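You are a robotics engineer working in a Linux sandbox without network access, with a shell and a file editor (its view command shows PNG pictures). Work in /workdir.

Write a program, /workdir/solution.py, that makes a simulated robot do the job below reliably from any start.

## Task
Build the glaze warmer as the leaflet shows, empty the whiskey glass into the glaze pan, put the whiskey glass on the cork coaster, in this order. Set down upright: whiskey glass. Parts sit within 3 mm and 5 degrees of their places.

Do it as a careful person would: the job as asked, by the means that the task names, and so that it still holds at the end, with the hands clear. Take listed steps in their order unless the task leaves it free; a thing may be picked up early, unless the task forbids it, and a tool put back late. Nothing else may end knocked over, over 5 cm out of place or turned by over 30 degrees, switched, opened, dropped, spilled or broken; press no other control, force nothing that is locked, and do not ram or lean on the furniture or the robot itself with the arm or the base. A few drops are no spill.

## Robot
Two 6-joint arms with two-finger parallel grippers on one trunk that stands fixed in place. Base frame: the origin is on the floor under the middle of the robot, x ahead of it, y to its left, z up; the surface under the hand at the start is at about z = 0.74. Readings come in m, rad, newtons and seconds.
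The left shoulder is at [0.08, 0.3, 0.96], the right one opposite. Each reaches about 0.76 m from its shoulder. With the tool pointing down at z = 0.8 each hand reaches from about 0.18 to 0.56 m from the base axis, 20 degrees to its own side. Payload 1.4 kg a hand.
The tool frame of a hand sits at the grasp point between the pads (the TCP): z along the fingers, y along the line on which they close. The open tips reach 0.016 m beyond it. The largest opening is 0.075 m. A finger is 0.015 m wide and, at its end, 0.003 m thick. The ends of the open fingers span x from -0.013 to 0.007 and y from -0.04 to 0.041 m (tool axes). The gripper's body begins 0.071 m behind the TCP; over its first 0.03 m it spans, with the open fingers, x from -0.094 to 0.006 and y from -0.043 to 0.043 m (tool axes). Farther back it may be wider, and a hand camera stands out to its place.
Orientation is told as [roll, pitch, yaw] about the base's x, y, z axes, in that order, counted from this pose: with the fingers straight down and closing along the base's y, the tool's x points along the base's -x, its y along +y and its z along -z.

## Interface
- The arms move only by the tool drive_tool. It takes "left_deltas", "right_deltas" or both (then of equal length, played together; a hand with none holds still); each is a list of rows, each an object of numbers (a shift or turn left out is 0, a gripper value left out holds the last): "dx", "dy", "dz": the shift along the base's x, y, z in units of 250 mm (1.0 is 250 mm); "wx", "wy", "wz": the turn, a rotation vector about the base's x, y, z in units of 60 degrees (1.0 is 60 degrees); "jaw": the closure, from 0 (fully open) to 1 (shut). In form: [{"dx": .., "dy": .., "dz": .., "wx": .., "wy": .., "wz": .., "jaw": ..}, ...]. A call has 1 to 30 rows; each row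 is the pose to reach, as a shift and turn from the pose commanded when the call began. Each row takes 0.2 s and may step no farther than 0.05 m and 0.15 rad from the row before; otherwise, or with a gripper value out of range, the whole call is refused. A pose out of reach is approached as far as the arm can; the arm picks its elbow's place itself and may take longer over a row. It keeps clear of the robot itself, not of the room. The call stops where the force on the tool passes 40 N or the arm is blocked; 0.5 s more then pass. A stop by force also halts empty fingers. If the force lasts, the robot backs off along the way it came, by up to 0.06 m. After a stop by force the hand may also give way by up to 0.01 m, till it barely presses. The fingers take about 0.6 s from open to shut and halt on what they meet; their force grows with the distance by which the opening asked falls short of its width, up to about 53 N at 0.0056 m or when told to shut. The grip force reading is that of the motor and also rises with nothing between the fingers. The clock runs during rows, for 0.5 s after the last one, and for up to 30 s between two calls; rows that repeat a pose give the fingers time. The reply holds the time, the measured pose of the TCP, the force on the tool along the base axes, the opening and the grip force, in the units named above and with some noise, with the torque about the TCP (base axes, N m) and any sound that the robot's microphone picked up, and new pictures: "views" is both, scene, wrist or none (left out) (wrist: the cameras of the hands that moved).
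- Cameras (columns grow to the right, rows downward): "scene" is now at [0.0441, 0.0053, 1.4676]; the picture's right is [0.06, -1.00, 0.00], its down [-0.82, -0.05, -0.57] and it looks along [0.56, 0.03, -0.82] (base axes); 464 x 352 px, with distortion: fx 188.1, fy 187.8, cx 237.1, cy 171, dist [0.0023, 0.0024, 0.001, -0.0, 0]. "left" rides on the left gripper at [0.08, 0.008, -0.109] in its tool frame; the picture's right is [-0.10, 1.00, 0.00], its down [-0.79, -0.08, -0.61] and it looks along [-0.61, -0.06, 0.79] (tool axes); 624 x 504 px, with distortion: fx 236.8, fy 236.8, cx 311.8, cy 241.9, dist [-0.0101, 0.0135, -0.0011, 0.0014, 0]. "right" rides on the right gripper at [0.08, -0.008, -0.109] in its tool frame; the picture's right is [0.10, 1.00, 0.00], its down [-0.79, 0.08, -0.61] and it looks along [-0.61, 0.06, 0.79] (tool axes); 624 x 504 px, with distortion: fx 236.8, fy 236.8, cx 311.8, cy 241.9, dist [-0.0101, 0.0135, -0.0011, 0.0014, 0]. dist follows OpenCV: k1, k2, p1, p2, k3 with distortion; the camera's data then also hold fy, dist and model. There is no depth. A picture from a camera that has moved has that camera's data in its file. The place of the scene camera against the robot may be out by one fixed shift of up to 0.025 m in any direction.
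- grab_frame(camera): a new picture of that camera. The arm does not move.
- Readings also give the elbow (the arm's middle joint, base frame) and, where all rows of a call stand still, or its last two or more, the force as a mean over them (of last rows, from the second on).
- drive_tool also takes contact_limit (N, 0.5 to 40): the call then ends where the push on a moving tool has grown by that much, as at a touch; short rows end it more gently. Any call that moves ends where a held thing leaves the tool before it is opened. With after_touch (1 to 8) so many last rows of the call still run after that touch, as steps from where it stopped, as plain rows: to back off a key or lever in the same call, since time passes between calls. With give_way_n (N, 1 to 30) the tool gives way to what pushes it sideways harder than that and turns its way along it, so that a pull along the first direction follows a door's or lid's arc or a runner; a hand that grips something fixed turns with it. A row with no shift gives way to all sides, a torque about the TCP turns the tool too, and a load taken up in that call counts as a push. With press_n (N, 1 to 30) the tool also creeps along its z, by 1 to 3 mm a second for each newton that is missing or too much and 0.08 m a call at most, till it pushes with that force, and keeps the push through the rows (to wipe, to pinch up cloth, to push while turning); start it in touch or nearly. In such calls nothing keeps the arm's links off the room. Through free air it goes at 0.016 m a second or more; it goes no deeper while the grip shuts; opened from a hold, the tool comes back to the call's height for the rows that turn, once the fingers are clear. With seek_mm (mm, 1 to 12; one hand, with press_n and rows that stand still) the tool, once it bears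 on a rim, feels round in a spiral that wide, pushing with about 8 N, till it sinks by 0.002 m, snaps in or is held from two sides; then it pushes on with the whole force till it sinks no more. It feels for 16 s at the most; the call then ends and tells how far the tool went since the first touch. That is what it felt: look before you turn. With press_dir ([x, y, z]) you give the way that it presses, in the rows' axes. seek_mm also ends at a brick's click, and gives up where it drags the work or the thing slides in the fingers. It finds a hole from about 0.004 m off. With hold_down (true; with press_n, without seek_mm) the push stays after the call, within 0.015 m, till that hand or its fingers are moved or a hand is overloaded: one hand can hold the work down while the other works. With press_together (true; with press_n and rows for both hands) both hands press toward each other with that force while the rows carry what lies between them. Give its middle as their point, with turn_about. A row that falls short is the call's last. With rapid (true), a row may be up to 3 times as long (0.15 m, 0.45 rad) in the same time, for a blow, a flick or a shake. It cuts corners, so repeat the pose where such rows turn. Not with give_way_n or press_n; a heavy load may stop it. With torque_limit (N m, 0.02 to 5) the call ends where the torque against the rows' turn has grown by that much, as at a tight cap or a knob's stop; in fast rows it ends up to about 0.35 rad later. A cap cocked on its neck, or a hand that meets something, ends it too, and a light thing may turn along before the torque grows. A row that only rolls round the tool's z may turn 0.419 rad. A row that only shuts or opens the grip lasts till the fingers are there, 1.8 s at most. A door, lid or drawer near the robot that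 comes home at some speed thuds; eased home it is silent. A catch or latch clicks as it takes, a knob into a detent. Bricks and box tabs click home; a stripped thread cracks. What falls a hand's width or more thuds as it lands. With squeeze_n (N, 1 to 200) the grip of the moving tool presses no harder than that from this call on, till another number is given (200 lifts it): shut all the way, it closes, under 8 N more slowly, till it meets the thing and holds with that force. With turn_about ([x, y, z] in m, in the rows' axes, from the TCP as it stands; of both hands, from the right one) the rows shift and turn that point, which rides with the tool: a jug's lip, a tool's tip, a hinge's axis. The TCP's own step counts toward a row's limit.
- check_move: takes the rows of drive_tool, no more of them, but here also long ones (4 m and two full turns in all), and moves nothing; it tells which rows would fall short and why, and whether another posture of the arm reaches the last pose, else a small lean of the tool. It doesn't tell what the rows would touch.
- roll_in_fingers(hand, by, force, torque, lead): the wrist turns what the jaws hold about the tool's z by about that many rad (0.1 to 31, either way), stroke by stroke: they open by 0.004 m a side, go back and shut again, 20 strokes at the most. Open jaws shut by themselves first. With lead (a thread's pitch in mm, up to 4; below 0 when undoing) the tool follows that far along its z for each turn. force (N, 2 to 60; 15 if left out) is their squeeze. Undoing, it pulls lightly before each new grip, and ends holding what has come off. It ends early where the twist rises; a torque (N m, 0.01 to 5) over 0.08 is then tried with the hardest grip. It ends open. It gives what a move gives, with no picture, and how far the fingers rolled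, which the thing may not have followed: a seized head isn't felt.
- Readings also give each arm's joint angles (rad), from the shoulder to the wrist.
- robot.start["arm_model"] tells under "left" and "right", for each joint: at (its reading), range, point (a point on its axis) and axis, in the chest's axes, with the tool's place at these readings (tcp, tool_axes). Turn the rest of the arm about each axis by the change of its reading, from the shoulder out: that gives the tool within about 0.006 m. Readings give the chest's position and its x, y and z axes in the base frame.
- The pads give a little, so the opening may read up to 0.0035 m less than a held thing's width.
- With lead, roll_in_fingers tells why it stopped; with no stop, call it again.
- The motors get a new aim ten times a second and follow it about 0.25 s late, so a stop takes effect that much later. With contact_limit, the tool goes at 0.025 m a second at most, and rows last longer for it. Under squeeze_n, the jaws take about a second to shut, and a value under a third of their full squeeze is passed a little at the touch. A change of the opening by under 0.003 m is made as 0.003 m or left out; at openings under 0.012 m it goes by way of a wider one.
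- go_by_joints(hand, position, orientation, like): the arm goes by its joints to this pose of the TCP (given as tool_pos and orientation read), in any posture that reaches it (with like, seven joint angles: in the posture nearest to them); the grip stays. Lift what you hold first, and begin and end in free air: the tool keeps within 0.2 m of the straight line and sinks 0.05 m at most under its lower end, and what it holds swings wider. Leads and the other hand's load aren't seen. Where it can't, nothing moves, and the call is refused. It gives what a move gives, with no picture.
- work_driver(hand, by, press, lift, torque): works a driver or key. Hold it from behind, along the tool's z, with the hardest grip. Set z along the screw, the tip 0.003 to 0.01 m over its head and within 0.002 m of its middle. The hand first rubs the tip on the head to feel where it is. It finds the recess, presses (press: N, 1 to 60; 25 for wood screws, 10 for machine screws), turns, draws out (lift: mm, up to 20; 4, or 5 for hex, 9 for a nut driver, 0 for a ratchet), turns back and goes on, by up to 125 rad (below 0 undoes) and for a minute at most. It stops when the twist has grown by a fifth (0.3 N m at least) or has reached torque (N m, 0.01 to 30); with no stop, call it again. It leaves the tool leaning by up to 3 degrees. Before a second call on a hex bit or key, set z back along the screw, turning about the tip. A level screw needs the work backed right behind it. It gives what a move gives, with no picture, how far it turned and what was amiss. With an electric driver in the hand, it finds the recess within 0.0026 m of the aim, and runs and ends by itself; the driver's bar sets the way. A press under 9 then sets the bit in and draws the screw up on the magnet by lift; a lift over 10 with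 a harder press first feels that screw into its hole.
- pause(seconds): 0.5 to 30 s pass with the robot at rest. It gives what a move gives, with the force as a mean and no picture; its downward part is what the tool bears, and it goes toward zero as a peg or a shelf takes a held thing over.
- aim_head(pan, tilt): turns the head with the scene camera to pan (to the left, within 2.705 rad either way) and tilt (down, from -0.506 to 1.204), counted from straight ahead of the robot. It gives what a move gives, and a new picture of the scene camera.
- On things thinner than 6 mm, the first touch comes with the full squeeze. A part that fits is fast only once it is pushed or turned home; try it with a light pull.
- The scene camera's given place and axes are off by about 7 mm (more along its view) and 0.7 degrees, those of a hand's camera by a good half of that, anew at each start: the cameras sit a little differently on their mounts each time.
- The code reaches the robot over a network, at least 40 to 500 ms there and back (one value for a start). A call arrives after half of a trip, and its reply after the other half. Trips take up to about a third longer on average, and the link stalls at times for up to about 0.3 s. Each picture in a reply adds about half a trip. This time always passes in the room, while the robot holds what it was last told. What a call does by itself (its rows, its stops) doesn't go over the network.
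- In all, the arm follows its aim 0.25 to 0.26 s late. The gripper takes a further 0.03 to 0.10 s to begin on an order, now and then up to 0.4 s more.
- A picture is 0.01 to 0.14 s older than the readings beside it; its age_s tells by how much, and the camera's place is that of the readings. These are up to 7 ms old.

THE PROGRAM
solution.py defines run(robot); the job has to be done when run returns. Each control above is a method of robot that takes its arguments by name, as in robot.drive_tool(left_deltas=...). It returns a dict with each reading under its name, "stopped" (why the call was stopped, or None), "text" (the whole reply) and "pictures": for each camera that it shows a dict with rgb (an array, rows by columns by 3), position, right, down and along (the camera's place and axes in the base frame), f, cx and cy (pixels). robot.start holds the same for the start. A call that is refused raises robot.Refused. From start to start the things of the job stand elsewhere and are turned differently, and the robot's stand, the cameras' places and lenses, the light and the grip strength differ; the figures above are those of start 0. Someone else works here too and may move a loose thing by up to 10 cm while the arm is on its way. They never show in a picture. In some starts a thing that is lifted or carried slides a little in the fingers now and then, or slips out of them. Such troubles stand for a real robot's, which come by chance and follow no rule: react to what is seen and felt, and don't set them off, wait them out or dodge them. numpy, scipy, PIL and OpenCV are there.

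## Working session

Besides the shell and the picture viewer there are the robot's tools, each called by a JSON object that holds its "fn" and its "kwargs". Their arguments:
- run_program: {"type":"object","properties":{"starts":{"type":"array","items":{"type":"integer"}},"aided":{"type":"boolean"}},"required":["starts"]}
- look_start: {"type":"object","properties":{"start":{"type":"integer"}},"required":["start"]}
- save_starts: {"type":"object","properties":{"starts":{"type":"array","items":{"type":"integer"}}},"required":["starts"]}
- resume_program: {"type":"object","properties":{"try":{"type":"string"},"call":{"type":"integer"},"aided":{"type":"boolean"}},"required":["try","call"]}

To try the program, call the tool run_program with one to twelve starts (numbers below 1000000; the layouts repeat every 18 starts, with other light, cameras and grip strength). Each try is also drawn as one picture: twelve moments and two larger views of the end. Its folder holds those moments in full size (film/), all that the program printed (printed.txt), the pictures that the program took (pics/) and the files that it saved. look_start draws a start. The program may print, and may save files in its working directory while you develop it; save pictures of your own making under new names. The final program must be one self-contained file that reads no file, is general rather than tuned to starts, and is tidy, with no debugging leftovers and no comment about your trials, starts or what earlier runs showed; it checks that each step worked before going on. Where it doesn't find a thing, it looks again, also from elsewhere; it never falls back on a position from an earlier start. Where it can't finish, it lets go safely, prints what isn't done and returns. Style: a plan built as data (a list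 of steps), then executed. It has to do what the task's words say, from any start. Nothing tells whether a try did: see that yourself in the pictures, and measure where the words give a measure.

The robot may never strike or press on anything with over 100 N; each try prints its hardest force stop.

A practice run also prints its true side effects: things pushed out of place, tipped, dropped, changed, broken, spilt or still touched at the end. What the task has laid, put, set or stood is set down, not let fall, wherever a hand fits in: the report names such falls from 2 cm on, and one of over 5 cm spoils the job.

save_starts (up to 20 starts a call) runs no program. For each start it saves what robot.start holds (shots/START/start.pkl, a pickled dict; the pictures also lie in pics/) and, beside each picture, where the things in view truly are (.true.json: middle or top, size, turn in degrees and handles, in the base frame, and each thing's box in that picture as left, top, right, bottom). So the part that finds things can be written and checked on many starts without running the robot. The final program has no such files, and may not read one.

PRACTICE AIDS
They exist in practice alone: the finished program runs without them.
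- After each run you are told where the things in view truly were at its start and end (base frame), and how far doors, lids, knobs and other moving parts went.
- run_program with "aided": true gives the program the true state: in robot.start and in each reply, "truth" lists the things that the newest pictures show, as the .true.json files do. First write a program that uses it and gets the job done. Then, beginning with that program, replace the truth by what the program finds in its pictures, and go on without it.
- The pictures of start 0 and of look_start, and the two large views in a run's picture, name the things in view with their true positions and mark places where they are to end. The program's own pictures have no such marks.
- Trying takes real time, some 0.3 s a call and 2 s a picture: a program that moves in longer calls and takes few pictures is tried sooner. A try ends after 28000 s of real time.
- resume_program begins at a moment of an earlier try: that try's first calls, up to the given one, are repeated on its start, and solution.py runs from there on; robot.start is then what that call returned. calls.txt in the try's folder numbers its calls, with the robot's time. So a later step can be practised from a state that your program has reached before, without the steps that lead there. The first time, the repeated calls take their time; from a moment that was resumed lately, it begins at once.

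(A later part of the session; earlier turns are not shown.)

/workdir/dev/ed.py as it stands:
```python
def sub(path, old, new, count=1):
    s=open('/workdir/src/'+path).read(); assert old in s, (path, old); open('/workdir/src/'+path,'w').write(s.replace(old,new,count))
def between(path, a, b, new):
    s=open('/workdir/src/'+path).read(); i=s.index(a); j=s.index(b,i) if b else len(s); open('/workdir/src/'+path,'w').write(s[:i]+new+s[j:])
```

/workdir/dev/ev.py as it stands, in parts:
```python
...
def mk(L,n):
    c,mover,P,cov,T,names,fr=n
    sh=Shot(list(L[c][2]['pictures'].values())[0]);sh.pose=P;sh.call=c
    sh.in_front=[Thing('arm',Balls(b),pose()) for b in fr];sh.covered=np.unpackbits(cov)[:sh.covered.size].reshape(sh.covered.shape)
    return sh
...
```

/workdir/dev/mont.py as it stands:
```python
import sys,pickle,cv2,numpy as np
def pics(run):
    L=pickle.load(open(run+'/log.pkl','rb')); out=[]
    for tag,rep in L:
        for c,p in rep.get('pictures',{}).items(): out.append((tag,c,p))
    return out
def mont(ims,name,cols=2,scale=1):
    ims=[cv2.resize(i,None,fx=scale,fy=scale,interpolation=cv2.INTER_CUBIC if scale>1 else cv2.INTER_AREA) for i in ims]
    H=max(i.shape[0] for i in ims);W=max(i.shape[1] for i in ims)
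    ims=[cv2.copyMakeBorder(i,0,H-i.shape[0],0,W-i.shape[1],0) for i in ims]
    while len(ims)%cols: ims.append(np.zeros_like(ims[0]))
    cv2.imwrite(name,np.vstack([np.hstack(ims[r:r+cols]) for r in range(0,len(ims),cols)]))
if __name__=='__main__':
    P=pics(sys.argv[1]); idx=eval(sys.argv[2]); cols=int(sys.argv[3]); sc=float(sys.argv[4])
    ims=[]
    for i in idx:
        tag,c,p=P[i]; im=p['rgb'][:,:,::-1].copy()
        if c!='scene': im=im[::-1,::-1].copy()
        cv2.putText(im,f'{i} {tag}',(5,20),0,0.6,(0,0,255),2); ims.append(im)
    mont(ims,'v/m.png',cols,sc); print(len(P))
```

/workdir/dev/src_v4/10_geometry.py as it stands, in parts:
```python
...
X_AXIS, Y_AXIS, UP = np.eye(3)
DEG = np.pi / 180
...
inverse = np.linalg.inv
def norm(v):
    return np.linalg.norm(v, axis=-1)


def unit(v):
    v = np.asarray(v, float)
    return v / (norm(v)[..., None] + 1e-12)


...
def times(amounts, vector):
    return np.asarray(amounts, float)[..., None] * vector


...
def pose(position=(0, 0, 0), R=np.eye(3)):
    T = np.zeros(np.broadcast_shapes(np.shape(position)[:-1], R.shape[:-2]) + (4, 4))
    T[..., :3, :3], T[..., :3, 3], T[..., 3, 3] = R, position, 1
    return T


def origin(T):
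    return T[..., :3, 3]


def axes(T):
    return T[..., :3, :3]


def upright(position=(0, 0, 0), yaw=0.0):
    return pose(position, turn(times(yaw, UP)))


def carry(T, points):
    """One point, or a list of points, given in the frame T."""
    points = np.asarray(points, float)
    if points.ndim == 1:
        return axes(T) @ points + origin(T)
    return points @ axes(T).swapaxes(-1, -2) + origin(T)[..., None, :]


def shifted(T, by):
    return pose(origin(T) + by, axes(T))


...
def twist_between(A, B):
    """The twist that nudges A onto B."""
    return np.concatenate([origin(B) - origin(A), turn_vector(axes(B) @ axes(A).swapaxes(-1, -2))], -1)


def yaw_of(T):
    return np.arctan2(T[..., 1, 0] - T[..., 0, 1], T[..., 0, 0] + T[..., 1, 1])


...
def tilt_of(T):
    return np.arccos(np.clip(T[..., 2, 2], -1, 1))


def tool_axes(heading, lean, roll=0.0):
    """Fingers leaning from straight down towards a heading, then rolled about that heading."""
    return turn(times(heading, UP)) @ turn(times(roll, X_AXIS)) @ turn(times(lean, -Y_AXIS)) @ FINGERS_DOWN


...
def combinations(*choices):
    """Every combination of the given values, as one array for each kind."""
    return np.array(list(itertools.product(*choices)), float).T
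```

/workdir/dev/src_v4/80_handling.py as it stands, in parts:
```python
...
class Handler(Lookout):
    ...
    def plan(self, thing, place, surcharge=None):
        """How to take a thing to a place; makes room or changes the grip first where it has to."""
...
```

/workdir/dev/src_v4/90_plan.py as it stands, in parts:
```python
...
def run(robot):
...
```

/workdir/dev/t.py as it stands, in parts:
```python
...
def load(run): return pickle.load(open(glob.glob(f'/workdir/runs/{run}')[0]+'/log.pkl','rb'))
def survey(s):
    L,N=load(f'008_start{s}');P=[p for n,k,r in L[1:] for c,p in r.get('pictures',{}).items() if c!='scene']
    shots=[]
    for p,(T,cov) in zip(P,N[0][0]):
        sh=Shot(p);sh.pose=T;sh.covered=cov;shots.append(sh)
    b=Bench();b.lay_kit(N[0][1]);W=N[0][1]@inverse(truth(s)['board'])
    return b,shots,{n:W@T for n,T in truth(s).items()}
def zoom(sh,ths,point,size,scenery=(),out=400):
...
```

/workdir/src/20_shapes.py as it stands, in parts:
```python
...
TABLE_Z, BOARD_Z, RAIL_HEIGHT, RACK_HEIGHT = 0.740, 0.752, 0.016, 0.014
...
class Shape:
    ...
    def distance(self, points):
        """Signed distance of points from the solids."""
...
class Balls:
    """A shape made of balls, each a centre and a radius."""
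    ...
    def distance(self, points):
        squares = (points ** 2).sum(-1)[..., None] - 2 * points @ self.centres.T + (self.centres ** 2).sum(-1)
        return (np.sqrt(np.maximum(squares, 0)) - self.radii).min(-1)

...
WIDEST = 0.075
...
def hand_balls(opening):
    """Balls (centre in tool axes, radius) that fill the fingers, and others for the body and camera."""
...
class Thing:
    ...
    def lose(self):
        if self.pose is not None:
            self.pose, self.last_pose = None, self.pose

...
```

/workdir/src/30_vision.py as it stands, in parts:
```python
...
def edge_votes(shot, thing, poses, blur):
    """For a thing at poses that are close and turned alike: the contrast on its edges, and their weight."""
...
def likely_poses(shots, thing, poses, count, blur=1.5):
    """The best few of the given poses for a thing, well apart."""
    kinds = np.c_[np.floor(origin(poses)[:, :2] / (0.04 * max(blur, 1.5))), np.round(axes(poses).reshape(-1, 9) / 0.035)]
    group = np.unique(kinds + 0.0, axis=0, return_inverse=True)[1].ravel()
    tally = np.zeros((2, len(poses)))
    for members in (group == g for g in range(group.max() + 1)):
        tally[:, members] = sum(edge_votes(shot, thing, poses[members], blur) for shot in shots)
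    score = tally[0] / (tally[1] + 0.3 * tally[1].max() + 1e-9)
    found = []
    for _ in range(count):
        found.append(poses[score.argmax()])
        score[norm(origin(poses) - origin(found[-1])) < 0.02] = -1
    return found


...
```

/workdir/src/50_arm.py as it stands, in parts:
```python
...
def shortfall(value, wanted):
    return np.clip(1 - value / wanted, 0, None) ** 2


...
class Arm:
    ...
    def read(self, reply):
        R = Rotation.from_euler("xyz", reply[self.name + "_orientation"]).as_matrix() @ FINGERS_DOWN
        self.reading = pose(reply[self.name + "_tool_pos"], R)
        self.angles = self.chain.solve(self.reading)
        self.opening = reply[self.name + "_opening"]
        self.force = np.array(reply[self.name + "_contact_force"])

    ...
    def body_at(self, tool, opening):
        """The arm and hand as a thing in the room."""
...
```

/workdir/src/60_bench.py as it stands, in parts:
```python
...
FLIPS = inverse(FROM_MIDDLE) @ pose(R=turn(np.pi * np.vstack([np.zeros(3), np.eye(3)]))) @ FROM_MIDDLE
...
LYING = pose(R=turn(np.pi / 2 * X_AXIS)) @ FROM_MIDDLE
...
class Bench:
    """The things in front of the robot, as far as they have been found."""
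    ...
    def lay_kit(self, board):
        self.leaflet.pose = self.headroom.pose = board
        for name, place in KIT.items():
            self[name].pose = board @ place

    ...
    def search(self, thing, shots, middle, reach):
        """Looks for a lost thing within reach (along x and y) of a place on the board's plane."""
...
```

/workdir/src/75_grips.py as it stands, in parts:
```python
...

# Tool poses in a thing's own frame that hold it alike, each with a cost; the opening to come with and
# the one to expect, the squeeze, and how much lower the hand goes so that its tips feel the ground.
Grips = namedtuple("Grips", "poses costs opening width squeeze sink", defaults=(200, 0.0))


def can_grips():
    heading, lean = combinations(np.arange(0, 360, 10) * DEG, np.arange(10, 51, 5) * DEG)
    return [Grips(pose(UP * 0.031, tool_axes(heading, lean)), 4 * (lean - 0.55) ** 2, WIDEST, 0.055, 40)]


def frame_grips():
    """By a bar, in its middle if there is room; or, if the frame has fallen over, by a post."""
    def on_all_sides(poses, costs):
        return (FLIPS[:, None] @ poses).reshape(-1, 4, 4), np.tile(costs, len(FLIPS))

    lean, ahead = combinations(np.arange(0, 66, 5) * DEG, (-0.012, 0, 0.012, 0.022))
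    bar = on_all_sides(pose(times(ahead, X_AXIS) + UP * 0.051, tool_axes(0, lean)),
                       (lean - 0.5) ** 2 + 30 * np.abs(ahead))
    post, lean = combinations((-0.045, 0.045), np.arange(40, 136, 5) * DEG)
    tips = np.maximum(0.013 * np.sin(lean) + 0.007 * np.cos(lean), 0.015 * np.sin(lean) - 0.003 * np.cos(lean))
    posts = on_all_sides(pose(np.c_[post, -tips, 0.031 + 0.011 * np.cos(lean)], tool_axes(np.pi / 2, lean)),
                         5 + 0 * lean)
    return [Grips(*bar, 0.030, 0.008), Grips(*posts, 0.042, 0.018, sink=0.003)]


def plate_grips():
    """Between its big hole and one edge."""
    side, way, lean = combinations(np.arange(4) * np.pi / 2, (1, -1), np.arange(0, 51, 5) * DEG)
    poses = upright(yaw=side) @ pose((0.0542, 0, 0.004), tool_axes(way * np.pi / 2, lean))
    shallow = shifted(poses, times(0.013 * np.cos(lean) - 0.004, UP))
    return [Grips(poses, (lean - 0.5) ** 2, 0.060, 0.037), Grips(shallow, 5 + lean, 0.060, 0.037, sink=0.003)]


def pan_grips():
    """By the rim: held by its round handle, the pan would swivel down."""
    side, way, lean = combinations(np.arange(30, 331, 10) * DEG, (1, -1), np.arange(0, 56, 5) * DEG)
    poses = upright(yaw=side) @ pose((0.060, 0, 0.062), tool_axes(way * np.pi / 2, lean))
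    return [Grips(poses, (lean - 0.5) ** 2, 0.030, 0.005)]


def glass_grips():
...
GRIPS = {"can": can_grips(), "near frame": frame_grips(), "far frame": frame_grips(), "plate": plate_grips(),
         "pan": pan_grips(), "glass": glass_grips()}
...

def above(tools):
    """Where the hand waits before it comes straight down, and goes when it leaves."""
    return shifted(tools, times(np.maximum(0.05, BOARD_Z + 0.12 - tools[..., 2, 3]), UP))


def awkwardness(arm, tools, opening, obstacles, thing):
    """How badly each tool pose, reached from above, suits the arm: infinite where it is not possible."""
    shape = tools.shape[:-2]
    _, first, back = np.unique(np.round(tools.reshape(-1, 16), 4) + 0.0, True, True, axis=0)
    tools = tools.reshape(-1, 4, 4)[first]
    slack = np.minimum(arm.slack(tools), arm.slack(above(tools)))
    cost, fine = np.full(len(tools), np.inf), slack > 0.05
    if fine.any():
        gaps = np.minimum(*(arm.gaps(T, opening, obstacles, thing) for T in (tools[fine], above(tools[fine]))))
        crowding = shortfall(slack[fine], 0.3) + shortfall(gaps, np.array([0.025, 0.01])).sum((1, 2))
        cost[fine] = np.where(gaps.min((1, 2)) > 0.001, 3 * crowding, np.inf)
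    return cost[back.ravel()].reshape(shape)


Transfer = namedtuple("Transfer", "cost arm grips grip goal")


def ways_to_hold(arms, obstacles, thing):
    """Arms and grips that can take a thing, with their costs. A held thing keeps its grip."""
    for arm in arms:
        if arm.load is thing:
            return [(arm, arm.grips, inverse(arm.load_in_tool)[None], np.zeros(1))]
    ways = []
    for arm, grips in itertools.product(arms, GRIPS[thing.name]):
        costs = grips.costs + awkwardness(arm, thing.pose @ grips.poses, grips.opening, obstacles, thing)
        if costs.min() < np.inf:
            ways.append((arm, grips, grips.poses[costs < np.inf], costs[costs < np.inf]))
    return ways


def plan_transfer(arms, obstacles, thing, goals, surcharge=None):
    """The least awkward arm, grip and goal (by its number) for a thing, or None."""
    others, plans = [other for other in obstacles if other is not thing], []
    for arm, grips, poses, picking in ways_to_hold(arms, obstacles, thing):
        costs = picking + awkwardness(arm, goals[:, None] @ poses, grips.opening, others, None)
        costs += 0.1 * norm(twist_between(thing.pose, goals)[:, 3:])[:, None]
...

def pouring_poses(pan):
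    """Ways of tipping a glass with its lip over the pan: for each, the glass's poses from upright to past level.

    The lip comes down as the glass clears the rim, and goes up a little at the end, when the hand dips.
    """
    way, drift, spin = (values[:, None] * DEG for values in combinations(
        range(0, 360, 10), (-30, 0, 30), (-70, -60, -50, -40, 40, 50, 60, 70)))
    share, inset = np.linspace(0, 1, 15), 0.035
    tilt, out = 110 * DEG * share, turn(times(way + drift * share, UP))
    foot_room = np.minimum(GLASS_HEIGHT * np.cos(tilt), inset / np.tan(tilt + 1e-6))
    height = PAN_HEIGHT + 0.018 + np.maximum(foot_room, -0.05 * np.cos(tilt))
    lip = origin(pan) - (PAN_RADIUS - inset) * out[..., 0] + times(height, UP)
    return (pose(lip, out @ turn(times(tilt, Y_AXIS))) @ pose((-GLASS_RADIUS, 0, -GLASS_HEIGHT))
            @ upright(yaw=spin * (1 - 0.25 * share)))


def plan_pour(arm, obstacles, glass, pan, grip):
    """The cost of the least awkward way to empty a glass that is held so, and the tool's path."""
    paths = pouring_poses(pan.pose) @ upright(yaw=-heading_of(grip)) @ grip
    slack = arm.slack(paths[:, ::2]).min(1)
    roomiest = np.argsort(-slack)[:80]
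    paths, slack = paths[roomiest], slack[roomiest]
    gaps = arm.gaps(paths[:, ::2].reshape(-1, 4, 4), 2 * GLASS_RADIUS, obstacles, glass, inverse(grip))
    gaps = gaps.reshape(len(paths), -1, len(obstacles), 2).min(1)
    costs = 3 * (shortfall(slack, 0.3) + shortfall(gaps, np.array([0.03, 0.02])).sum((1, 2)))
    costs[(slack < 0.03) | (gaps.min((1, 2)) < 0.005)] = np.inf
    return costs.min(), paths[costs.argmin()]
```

```bash
cd /workdir && cat dev/rec.py dev/z.py dev/fake.py; cat dev/q10.py | head -50
```

```text
# ---------------- dev only
import pickle, time, traceback
np.set_printoptions(precision=4, suppress=True, linewidth=170)
LOG = []
class Rec:
    def __init__(s, robot):
        s._r = robot; s.start = robot.start; s.Refused = robot.Refused; s.n = 0; s.last = robot.start
        LOG.append(('start', {}, robot.start))
    def __getattr__(s, name):
        f = getattr(s._r, name)
        def call(**kw):
            rep = f(**kw); s.n += 1
            if 'time_s' in rep: s.last = rep
            LOG.append((name, kw, rep))
            if rep.get('stopped'): print('   [%d] STOPPED %s' % (s.n, rep['stopped']))
            if 'out of reach' in rep.get('text', ''): print('   [%d] OUT OF REACH' % s.n)
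            return rep
        return call
def dev_run(robot, body):
    global R_
    R_ = Rec(robot); t = time.process_time()
    try: body(R_)
    except Exception: print(traceback.format_exc())
    print('calls', R_.n, 'sim time', R_.last['time_s'], 'cpu', round(time.process_time() - t, 1))
    pickle.dump((LOG, NOTES), open('log.pkl', 'wb'))
NOTES = []
DBG = open('dbg.txt', 'w')
def say(*a): print('[%d]' % R_.n, *a, file=DBG, flush=True)
def tw(t): return '(%s mm, %s deg)' % (' '.join('%.1f' % v for v in t[:3] * 1e3), ' '.join('%.1f' % v for v in t[3:] / DEG))
_fit, _shoot = fit_edges, Arm.shoot
def shoot_(self):
    shot = _shoot(self); shot.call = R_.n; return shot
Arm.shoot = shoot_
def fit_edges(mover, shots, things, scenery, prior):
    f = _fit(mover, shots, things, scenery, prior)
    if len(shots) <= 2 and hasattr(shots[0], 'call'):
        say('  fit', [s.call for s in shots], getattr(mover, 'name', 'camera'), 'share %.2f of %.0f' % (f.share, f.in_view), tw(f.twist), 'sd', tw(np.sqrt(np.diag(f.covariance))))
        for s in shots: NOTES.append((s.call, getattr(mover, 'name', 'camera'), s.pose, np.packbits(s.covered), {t.name: t.pose for t in [*scenery, *things]}, [t.name for t in things], [np.c_[t.shape.centres, t.shape.radii] for t in s.in_front]))
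    return f
def truth_of(name):
    for o in R_.last.get('truth', []):
        if name in o['name']: say('   truth', o['name'], o['centre'], o['yaw'], o['tilt'], o['foot_top_z'])
# python3 dev/z.py RUN "[(call,thing,(local point),size),..]" [cols] : zoomed overlays
exec(open('/workdir/dev/t.py').read())
def shot_at(L,N,c):
    cam,p=list(L[c][2]['pictures'].items())[0];sh=Shot(p);_,mover,sh.pose,cov,P,names,fr=[n for n in N if n[0]==c][-1][:7]
    sh.in_front=[Thing('arm',Balls(b),pose()) for b in fr];sh.covered=np.unpackbits(cov)[:sh.covered.size].reshape(sh.covered.shape)
    return sh,{k:Thing(k,SHAPES[k](),v) for k,v in P.items() if v is not None and k in SHAPES}
if __name__=='__main__':
    L,N=load(sys.argv[1]);ims=[]
    for c,n,pt,z in eval(sys.argv[2]):
        sh,th=shot_at(L,N,c)
        if n=='base': sh.image=255*(sh.image/255)**.55
        im=zoom(sh,[th[n]],carry(th[n].pose,np.array(pt)*1e-3),z,list(th.values()),out=500);cv2.putText(im,str(c),(5,20),0,.6,(0,0,255),2);ims.append(im)
    mont(ims,'/workdir/v/m.png',int(sys.argv[3]) if len(sys.argv)>3 else 3,1)
# kinematic stand-in robot for dry runs (no pictures)
class Fake:
    class Refused(Exception): pass
    def __init__(s,n):
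        s.start=pickle.load(open(f'/workdir/shots/{n}/start.pkl','rb'));s.state=dict(s.start);s.rows=0
    def drive_tool(s,**kw):
        h='left' if 'left_deltas' in kw else 'right';rows=kw[h+'_deltas'];assert len(rows)<=30
        T=pose(s.state[h+'_tool_pos'],Rotation.from_euler('xyz',s.state[h+'_orientation']).as_matrix()@FINGERS_DOWN)
        P=nudged(T,np.array([[r[k] for k in ROW_KEYS] for r in rows])*ROW_UNITS);Q=np.array([T,*P]);d=twist_between(Q[:-1],Q[1:])
        assert norm(d[:,:3]).max()<.05 and norm(d[:,3:]).max()<.15,d
        s.rows+=len(rows);s.state=dict(s.state);s.state[h+'_tool_pos']=origin(P[-1]);s.state[h+'_orientation']=Rotation.from_matrix(axes(P[-1])@FINGERS_DOWN).as_euler('xyz')
        if 'jaw' in rows[-1]: s.state[h+'_opening']=WIDEST*(1-rows[-1]['jaw'])
        return s.state
exec(open('/workdir/dev/ev.py').read())
def fuse(t,shots,sc,prior,C):
    start=t.pose;A=np.linalg.inv(prior);b=np.zeros(6)
    for sh in shots:
        t.pose=start;wide=spread(.003,1.5*DEG);f=fit_edges(t,[sh],[t],sc,wide)
        I=np.linalg.inv(f.covariance);J=I-np.linalg.inv(wide);h=I@f.twist
        G=np.linalg.inv(np.eye(6)+J@C(sh,t));A=A+G@J;b=b+G@h
    return nudged(start,np.linalg.solve(A,b))
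def Cf(iso,along,up,rot):
    def C(sh,t):
        v=t.position-sh.eye;c=spread(iso*1e-3,rot*DEG);h=v*[1,1,0]
        c[:3,:3]+=np.outer(v,v)*along**2+np.outer(UP,UP)*(up*norm(v))**2;return c
    return C
for name in sys.argv[1:]:
    cs=[c for c in cases('01[5-7]*',name) if c['opening']<.05 or name=='can'];R=defaultdict(list)
    cs=cs[::max(1,len(cs)//60)]
    for c in cs:
        sc={k:Thing(k,SHAPES[k](),v) for k,v in c['poses'].items() if v is not None and k in SHAPES};t=sc[c['name']];P=t.pose;S=list(sc.values())
        R['logged'].append(err(c,P))
        for key in ((0,0,0,0),(.5,0,0,.15),(.5,.004,0,.15),(.3,.004,.002,.1),(.3,.008,.003,.3),(1,.0,0,.3)):
            t.pose=P;R[key].append(err(c,fuse(t,c['shots'],S,spread(.003,1.5*DEG),Cf(*key))))
    print(name,len(cs))
    for k,v in R.items(): v=np.array(v);print('   ',k,'mean',np.round(v.mean(0),2),'rms',np.round(np.sqrt((v**2).mean(0)),2),'max',np.round(abs(v).max(0),1))
```

```bash
cd /workdir && export OMP_NUM_THREADS=1 OPENBLAS_NUM_THREADS=1 && cat > dev/s1.py <<'E'
exec(open('/workdir/dev/t.py').read())
for s in eval(sys.argv[1]):
    b,shots,T=survey(s);t=time.time();o=[]
    middle=carry(b['board'].pose,(-0.03,0.03,0))
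    for th in b.lost:
        b.search(th,shots[:5],middle,(.24,.36))
        if th.pose is None: o.append(th.name+' NONE');continue
        e=twist_between(T[th.name],th.pose)
        o.append('%s %.1f z%.1f t%.0f%s'%(th.name,norm(e[:2])*1e3,e[2]*1e3,tilt_of(th.pose)/DEG,' y%.0f'%(e[5]/DEG) if th.name=='pan' else ''))
    print(s,' | '.join(o),round(time.time()-t,1),flush=True)
E
python3 dev/s1.py "[0,1,3,6,7,8]" & python3 dev/s1.py "[9,11,12,14,16,17]"; wait
```

```text
9 can 0.5 z1.5 t0 | pan 8.7 z0.4 t14 y0 | glass 0.1 z0.9 t0 | coaster 0.8 z0.4 t0 22.8
0 can 0.6 z0.6 t0 | pan 8.1 z-0.2 t14 y1 | glass 0.2 z0.4 t0 | coaster 0.4 z0.5 t0 25.5
11 can 1.9 z2.1 t0 | pan 0.3 z0.1 t0 y1 | glass 1.3 z1.2 t0 | coaster 1.6 z1.6 t0 23.3
1 can 0.5 z1.0 t0 | pan 0.8 z-0.4 t0 y0 | glass 0.3 z-0.1 t0 | coaster 0.4 z0.7 t0 26.6
3 can 0.5 z0.8 t0 | pan 0.5 z0.3 t0 y0 | glass 0.2 z0.1 t0 | coaster 0.5 z0.2 t0 23.0
12 can 0.5 z1.7 t0 | pan 0.6 z-0.2 t0 y0 | glass 0.6 z0.1 t0 | coaster 0.4 z1.2 t0 29.1
14 can 0.1 z1.1 t0 | pan 0.7 z0.2 t0 y-0 | glass 0.9 z0.7 t0 | coaster 0.8 z0.7 t0 26.5
6 can 0.6 z1.1 t0 | pan 0.5 z0.7 t0 y0 | glass 0.7 z0.3 t0 | coaster 1.1 z1.0 t0 27.0
7 can 0.1 z0.6 t0 | pan 0.5 z-0.3 t0 y-0 | glass 0.4 z-0.3 t0 | coaster 1.2 z-0.1 t0 18.9
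16 can 0.6 z1.1 t0 | pan 8.8 z1.8 t15 y-1 | glass 0.3 z-0.5 t0 | coaster 0.6 z0.6 t0 27.0
8 can 0.5 z1.3 t0 | pan 0.2 z0.2 t0 y0 | glass 0.9 z-0.0 t0 | coaster 2.8 z11.9 t15 20.2
17 can 0.1 z1.0 t0 | pan 0.4 z0.1 t0 y0 | glass 0.1 z0.8 t0 | coaster 1.0 z0.2 t0 16.3
```

```bash
cd /workdir && export OMP_NUM_THREADS=1 OPENBLAS_NUM_THREADS=1 && sed -n '/TROUBLE/,$p' runs/017_start2/dbg.txt | grep -v '  fit' | head -30 | cut -c1-220; python3 - <<'E'
exec(open('/workdir/dev/t.py').read())
L,N=load('017_start2')
for i,(n,k,r) in enumerate(L[55:80],55):
    if r.get('pictures'): print(i,list(r['pictures']),[ (o['centre'],o['yaw'],o['tilt']) for o in r['truth'] if 'frame' in o['name']])
E
```

```text
[60] TROUBLE the right hand was stopped: stopped in row 30 (right hand): the held thing left the tool; the commanded pose is now the measured one
[61] fingers right 0.0299 0.0 [ 0.6 -0.5  0.4]
[66] search far frame (array([0.614 , 0.0376, 0.7592]), -3, 74)
[66]    truth side frame [0.408, -0.265, 0.797] 0.0 0 [0.757, 0.837]
[66]    truth side frame [0.601, 0.008, 0.767] 90.0 106 [0.751, 0.783]
[66] TROUBLE no hand can take the far frame where it has to go
[66] TROUBLE no hand can take the far frame where it has to go
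[66] TROUBLE no hand can take the far frame where it has to go
[66] TROUBLE no hand can take the far frame where it has to go
[66] TROUBLE no hand can take the far frame where it has to go
59 ['right'] [([0.408, -0.265, 0.797], 0.0, 0), ([0.456, -0.265, 0.847], 0.0, 0)]
64 ['right'] [([0.408, -0.265, 0.797], 0.0, 0), ([0.601, 0.008, 0.767], 90.0, 106)]
66 ['right'] [([0.408, -0.265, 0.797], 0.0, 0), ([0.601, 0.008, 0.767], 90.0, 106)]
```

```bash
cd /workdir && export OMP_NUM_THREADS=1 OPENBLAS_NUM_THREADS=1 && cat > dev/s2.py <<'E'
exec(open('/workdir/dev/ev.py').read());exec(open('/workdir/dev/fake.py').read())
def restore(run,calls,snap):
    L,N=load(run);S=pickle.load(open(f'/workdir/runs/{run}/snaps.pkl','rb'))[snap]
    shots=[mk(L,[n for n in N if n[0]==c][-1]) for c in calls]
    b=Bench();b.lay_kit(S['poses']['board'][0])
    for n,(p,l) in S['poses'].items(): b[n].pose,b[n].last_pose=p,l
    b.mounted={b[n]:(b[s],p) for n,(s,p) in S['mounted'].items()}
    return L,b,shots
if __name__=='__main__':
    L,b,shots=restore('017_start2',[64,66],2);f=b['far frame'];print(f.pose,f.last_pose)
    f.lose();t=time.time()
    middle=np.r_[origin(f.last_pose)[:2],BOARD_Z];print(middle)
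    import cProfile,pstats
    cProfile.run('b.search(f,shots,middle,(.13,.13))','/tmp/prof')
    print(time.time()-t,f.pose is not None and (carry(f.pose,UP*.031),tilt_of(f.pose)/DEG,yaw_of(f.pose)/DEG))
    pstats.Stats('/tmp/prof').sort_stats('cumtime').print_stats(14)
    mont([zoom(sh,[f] if f.pose is not None else [],(.601,.008,.767),.25,b.scenery,500) for sh in shots],'/workdir/v/m.png',2,1)
E
python3 dev/s2.py | cut -c1-150
```

```text
[[ 1.      0.006  -0.0068  0.6171]
 [-0.0059  0.9998  0.0169 -0.0245]
 [ 0.0069 -0.0169  0.9998  0.8505]
 [ 0.      0.      0.      1.    ]] [[ 0.0132 -0.9999  0.      0.4637]
 [ 0.9999  0.0132  0.     -0.2631]
 [ 0.      0.      1.      0.766 ]
 [ 0.      0.      0.      1.    ]]
[ 0.6171 -0.0245  0.752 ]
137.0185239315033 (array([0.612 , 0.0078, 0.7677]), np.float64(73.89738324700028), np.float64(-3.4354867179264805))
Fri Dec 25 18:41:27 2026    /tmp/prof

         52951943 function calls (52951939 primitive calls) in 137.003 seconds

   Ordered by: cumulative time
   List reduced from 249 to 14 due to restriction <14>

   ncalls  tottime  percall  cumtime  percall filename:lineno(function)
        1    0.000    0.000  137.003  137.003 {built-in method builtins.exec}
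        1    0.000    0.000  137.003  137.003 <string>:1(<module>)
        1    0.001    0.001  137.003  137.003 /workdir/src/60_bench.py:194(search)
        9    0.001    0.000  133.019   14.780 /workdir/src/60_bench.py:173(best)
        1    4.017    4.017  129.430  129.430 /workdir/src/30_vision.py:224(likely_poses)
    12457    0.143    0.000  122.696    0.010 {built-in method builtins.sum}
    35259    7.627    0.000  122.395    0.003 /workdir/src/30_vision.py:230(<genexpr>)
    23506    1.850    0.000  114.768    0.005 /workdir/src/30_vision.py:206(edge_votes)
    24250    3.999    0.000   96.517    0.004 /workdir/src/30_vision.py:63(visible_edges)
    24250    4.559    0.000   46.479    0.002 /workdir/src/20_shapes.py:98(edges_from)
    24178    6.982    0.000   19.255    0.001 /workdir/src/20_shapes.py:161(hides)
  1834223   17.271    0.000   17.271    0.000 {method 'reduce' of 'numpy.ufunc' objects}
   193980    2.056    0.000   17.111    0.000 /workdir/src/20_shapes.py:23(edge_table)
   920457    1.276    0.000   15.232    0.000 /workdir/src/10_geometry.py:23(norm)
```

```bash
cd /workdir && export OMP_NUM_THREADS=1 OPENBLAS_NUM_THREADS=1 && python3 - <<'E'
exec(open('/workdir/dev/ed.py').read())
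between('30_vision.py','    kinds = np.c_[np.floor','    score = tally[0]','''    cells = np.floor((origin(poses) - origin(poses).min(0))[:, :2] / max(0.06, 0.025 * blur ** 2))
    kinds = np.c_[cells, np.round(axes(poses).reshape(-1, 9) / 0.035)] + 0.0
    _, group, sizes = np.unique(kinds, axis=0, return_inverse=True, return_counts=True)
    tally = np.zeros((2, len(poses)))
    for members in np.split(np.argsort(group.ravel(), kind="stable"), np.cumsum(sizes)[:-1]):
        tally[:, members] = sum(edge_votes(shot, thing, poses[members], blur) for shot in shots)
''')
E
sed -i "s/    cProfile.run('b.search(f,shots,middle,(.13,.13))','\/tmp\/prof')/    print(len(b.fallen_poses(f,middle,(.13,.13))),time.time()-t);b.search(f,shots,middle,(.13,.13))/; /pstats.Stats/d" dev/s2.py; python3 dev/s2.py | cut -c1-150 | tail -2
```

```text
121021 1.8913004398345947
56.99719858169556 (array([0.612 , 0.0078, 0.7677]), np.float64(73.89738324700028), np.float64(-3.4354867179264805))
```

View /workdir/v/m.png

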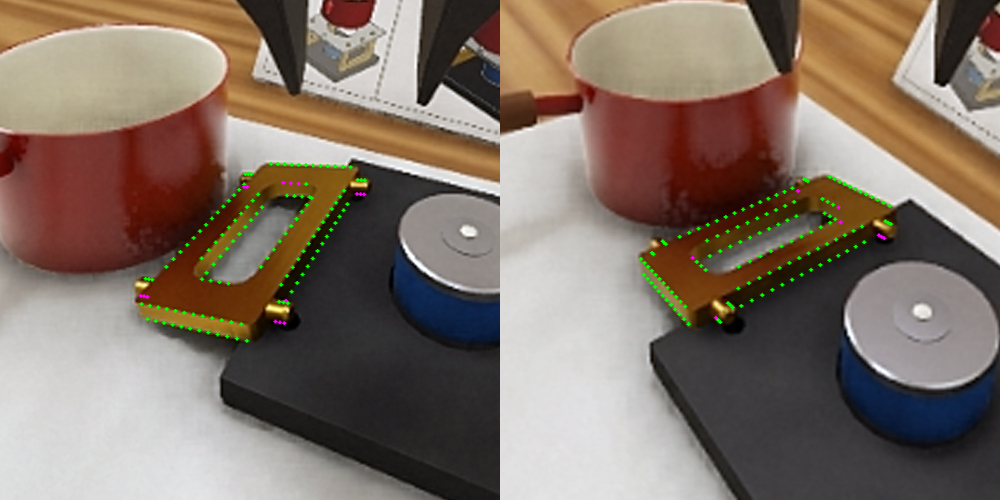

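```bash
cd /workdir && cp -r src dev/src_v5 && python3 - <<'E'
exec(open('/workdir/dev/ed.py').read())
between('75_grips.py','# Tool poses in a thing','def pan_grips','''# Tool poses in a thing's own frame that hold it alike, each with a cost; the opening to come with and
# the one to expect, the squeeze, how much lower the hand goes so that its tips feel the ground, and
# the thing's axes along which the hand can come and go.
Grips = namedtuple("Grips", "poses costs opening width squeeze sink way_out", defaults=(200, 0.0, UP))
FINGERTIP = np.array([0.003, 0, 0.015])


def on_tiptoe(point, heading, lean):
    """Tool poses that have the fingertips at a point."""
    return pose(point, tool_axes(heading, lean)) @ pose(-FINGERTIP)


def can_grips():
    """Across its barrel, from any side."""
    heading, lean = combinations(np.arange(0, 360, 10) * DEG, np.r_[10:51:5, 60:370:15] * DEG)
    poses = pose(times(0.020 + 0.011 * np.clip(2 * np.cos(lean), -1, 1), UP), tool_axes(heading, lean))
    return [Grips(poses, np.minimum(4 * (lean - 0.55) ** 2, 4), WIDEST, 0.055, 40, way_out=np.ones(3))]


def frame_grips():
    """By the faces of a bar, in its middle if there is room; lying down, by the edges of a bar or post."""
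    def on_all_sides(poses, costs):
        return (FLIPS[:, None] @ poses).reshape(-1, 4, 4), np.tile(costs, len(FLIPS))

    lean, ahead = combinations(np.arange(0, 66, 5) * DEG, (-0.012, 0, 0.012, 0.022))
    faces = on_all_sides(pose(times(ahead, X_AXIS) + UP * 0.051, tool_axes(0, lean)),
                         (lean - 0.5) ** 2 + 30 * np.abs(ahead))
    spots = [(x, side * 0.0235, 0) for x in (-0.018, 0, 0.018) for side in (1, -1)]
    spots += [(side * 0.045, 0, np.pi / 2) for side in (1, -1)]
    x, y, heading, lean = np.array([(*spot, lean * DEG) for spot in spots for lean in range(-10, 61, 10)]).T
    edges = on_all_sides(inverse(LYING) @ on_tiptoe(np.c_[x, y, 0 * x + 0.001], heading, lean), 4 + lean ** 2)
    return [Grips(*faces, 0.030, 0.008), Grips(*edges, 0.036, 0.0165, sink=0.004, way_out=Y_AXIS)]


def plate_grips():
    """Between its big hole and one edge; with the very tips if it lies flat on something."""
    side, way, lean = combinations(np.arange(4) * np.pi / 2, (1, -1), np.arange(0, 51, 5) * DEG)
    deep = upright(yaw=side) @ pose((0.0542, 0, 0.004), tool_axes(way * np.pi / 2, lean))
    shallow = upright(yaw=side) @ on_tiptoe((0.0542, 0, 0.005), way * np.pi / 2, lean)
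    return [Grips(deep, (lean - 0.5) ** 2, 0.060, 0.037), Grips(shallow, 5 + lean, 0.060, 0.037, sink=0.004)]


''')
between('75_grips.py','def above(tools)','def pouring_poses','''def above(tools):
    """Where the hand waits before it comes down between its fingers' faces, and goes when it leaves."""
    closing = tools[..., :3, 1]
    way = unit(UP - times(np.clip(closing[..., 2], -0.7, 0.7), closing))
    return shifted(tools, way * np.maximum(0.05, BOARD_Z + 0.12 - tools[..., 2:3, 3]))


def behind(tools):
    """The same for a hand that meets the other one in the air."""
    return tools @ pose(-0.055 * UP)


def awkwardness(arm, tools, opening, obstacles, gripped=None, back=above):
    """How badly each tool pose, with the way to it, suits the arm: infinite where it is not possible."""
    _, first, again = np.unique(np.round(tools.reshape(-1, 16), 4) + 0.0, True, True, axis=0)
    tools = tools[first]
    slack = np.minimum(arm.slack(tools), arm.slack(back(tools)))
    cost, fine = np.full(len(tools), np.inf), slack > 0.05
    if fine.any():
        gaps = np.minimum(*(arm.gaps(T, opening, obstacles, gripped) for T in (tools[fine], back(tools[fine]))))
        crowding = shortfall(slack[fine], 0.3) + shortfall(gaps, np.array([0.025, 0.01])).sum((1, 2))
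        cost[fine] = np.where(gaps.min((1, 2)) > 0.001, 3 * crowding, np.inf)
    return cost[again.ravel()]


def grip_costs(arm, grips, poses, obstacles, gripped=None):
    """The cost of each grip (columns) on a thing that rests at each of the poses (rows)."""
    upwards = poses[:, 2, :3] @ unit(-grips.poses[:, :3, 2] * grips.way_out).T > 0.5
    costs = np.full(upwards.shape, np.inf)
    if upwards.any():
        costs[upwards] = awkwardness(arm, (poses[:, None] @ grips.poses)[upwards], grips.opening, obstacles, gripped)
    return costs + grips.costs


def possible(grips, costs):
    return grips._replace(poses=grips.poses[costs < np.inf], costs=costs[costs < np.inf])


def ways_to_hold(arms, obstacles, thing):
    """Arms and grips that can take a thing. A held thing keeps its grip."""
    for arm in arms:
        if arm.load is thing:
            return [(arm, arm.grips._replace(poses=inverse(arm.load_in_tool)[None], costs=np.zeros(1)))]
    ways = [(arm, possible(grips, grip_costs(arm, grips, thing.pose[None], obstacles, thing)[0]))
            for arm, grips in itertools.product(arms, GRIPS[thing.name])]
    return [(arm, grips) for arm, grips in ways if len(grips.poses)]


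# An arm takes a thing in a grip to a goal (by its number), maybe from another transfer at a meeting pose.
Transfer = namedtuple("Transfer", "cost arm grips grip goal giving meeting", defaults=(None, None, None))


def cheapest(plans):
    return min((plan for plan in plans if plan.cost < np.inf), key=lambda plan: plan.cost, default=None)


def plan_transfer(arms, obstacles, thing, goals, surcharge=None):
    """The least awkward arm, grip and goal for a thing, or None."""
    others, plans = [other for other in obstacles if other is not thing], []
    for arm, grips in ways_to_hold(arms, obstacles, thing):
        costs = grip_costs(arm, grips, goals, others) + 0.1 * norm(twist_between(thing.pose, goals)[:, 3:])[:, None]
        costs += surcharge(arm, grips.poses) if surcharge else 0
        goal, grip = np.unravel_index(costs.argmin(), costs.shape)
        plans.append(Transfer(costs.min(), arm, grips, grips.poses[grip], goal))
    return cheapest(plans)


def gaps_between_hands(first, second):
    """How far apart two open hands are on one thing, for each grip of the first (rows) and of the second."""
    a, b = (np.vstack(hand_balls(grips.opening)) for grips in (first, second))
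    centres = carry(inverse(first.poses)[:, None] @ second.poses, b[:, :3])
    return np.array([(Balls(a).distance(row) - b[:, 3]).min(1) for row in centres])


def plan_handover(arms, obstacles, thing, goals, chance):
    """A transfer in which one hand picks the thing up and the other takes it over in the air, or None."""
    def a_few(grips):
        order = np.argsort(grips.costs + chance.uniform(0, 1.5, len(grips.costs)))[:30]
        return grips._replace(poses=grips.poses[order], costs=grips.costs[order])

    def meeting_costs(arm, grips):
        tools = (meetings[:, None] @ grips.poses).reshape(-1, 4, 4)
        costs = awkwardness(arm, tools, grips.opening, others, back=behind) + 0.3 * np.maximum(tools[:, 2, 2] + 1, 1)
        return costs.reshape(len(meetings), -1) + grips.costs

    others, plans = [other for other in obstacles if other is not thing], []
    meetings = pose(chance.uniform((0.3, -0.1, 0.93), (0.44, 0.1, 1.03), (1000, 3)),
                    Rotation.from_quat(chance.normal(size=(1000, 4))).as_matrix())
    for giver, first in ways_to_hold(arms, obstacles, thing):
        taker, first, second = arms[giver is arms[0]], a_few(first), GRIPS[thing.name][0]
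        second = a_few(possible(second, grip_costs(taker, second, goals, others).min(0)))
        if not len(second.poses):
            continue
        gaps = gaps_between_hands(first, second)
        costs = (meeting_costs(giver, first)[:, :, None] + meeting_costs(taker, second)[:, None]
                 + np.where(gaps > 0.007, 3 * shortfall(gaps, 0.025), np.inf))
        for m, i, j in zip(*np.unravel_index(np.argsort(costs, axis=None)[:40], costs.shape)):
            body = giver.body_at(meetings[m] @ first.poses[i], first.grips_width if False else first.width)
            if taker.gaps((meetings[m] @ second.poses[j])[None], second.opening, [body])[0, 0, 0] > 0.02:
                goal = grip_costs(taker, second, goals, others)[:, j].argmin()
                giving = Transfer(first.costs[i], giver, first, first.poses[i])
                plans.append(Transfer(costs[m, i, j] + 3, taker, second, second.poses[j], goal, giving, meetings[m]))
                break
    return cheapest(plans)


''')
sub('75_grips.py','first.grips_width if False else first.width','first.width')
sub('75_grips.py',"    return costs.min(), paths[costs.argmin()]\n","    return costs.min(), paths[costs.argmin()]\n\n\n")
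E
tail -c 300 src/75_grips.py
```

```text
cles, glass, inverse(grip))
    gaps = gaps.reshape(len(paths), -1, len(obstacles), 2).min(1)
    costs = 3 * (shortfall(slack, 0.3) + shortfall(gaps, np.array([0.03, 0.02])).sum((1, 2)))
    costs[(slack < 0.03) | (gaps.min((1, 2)) < 0.005)] = np.inf
    return costs.min(), paths[costs.argmin()]
```

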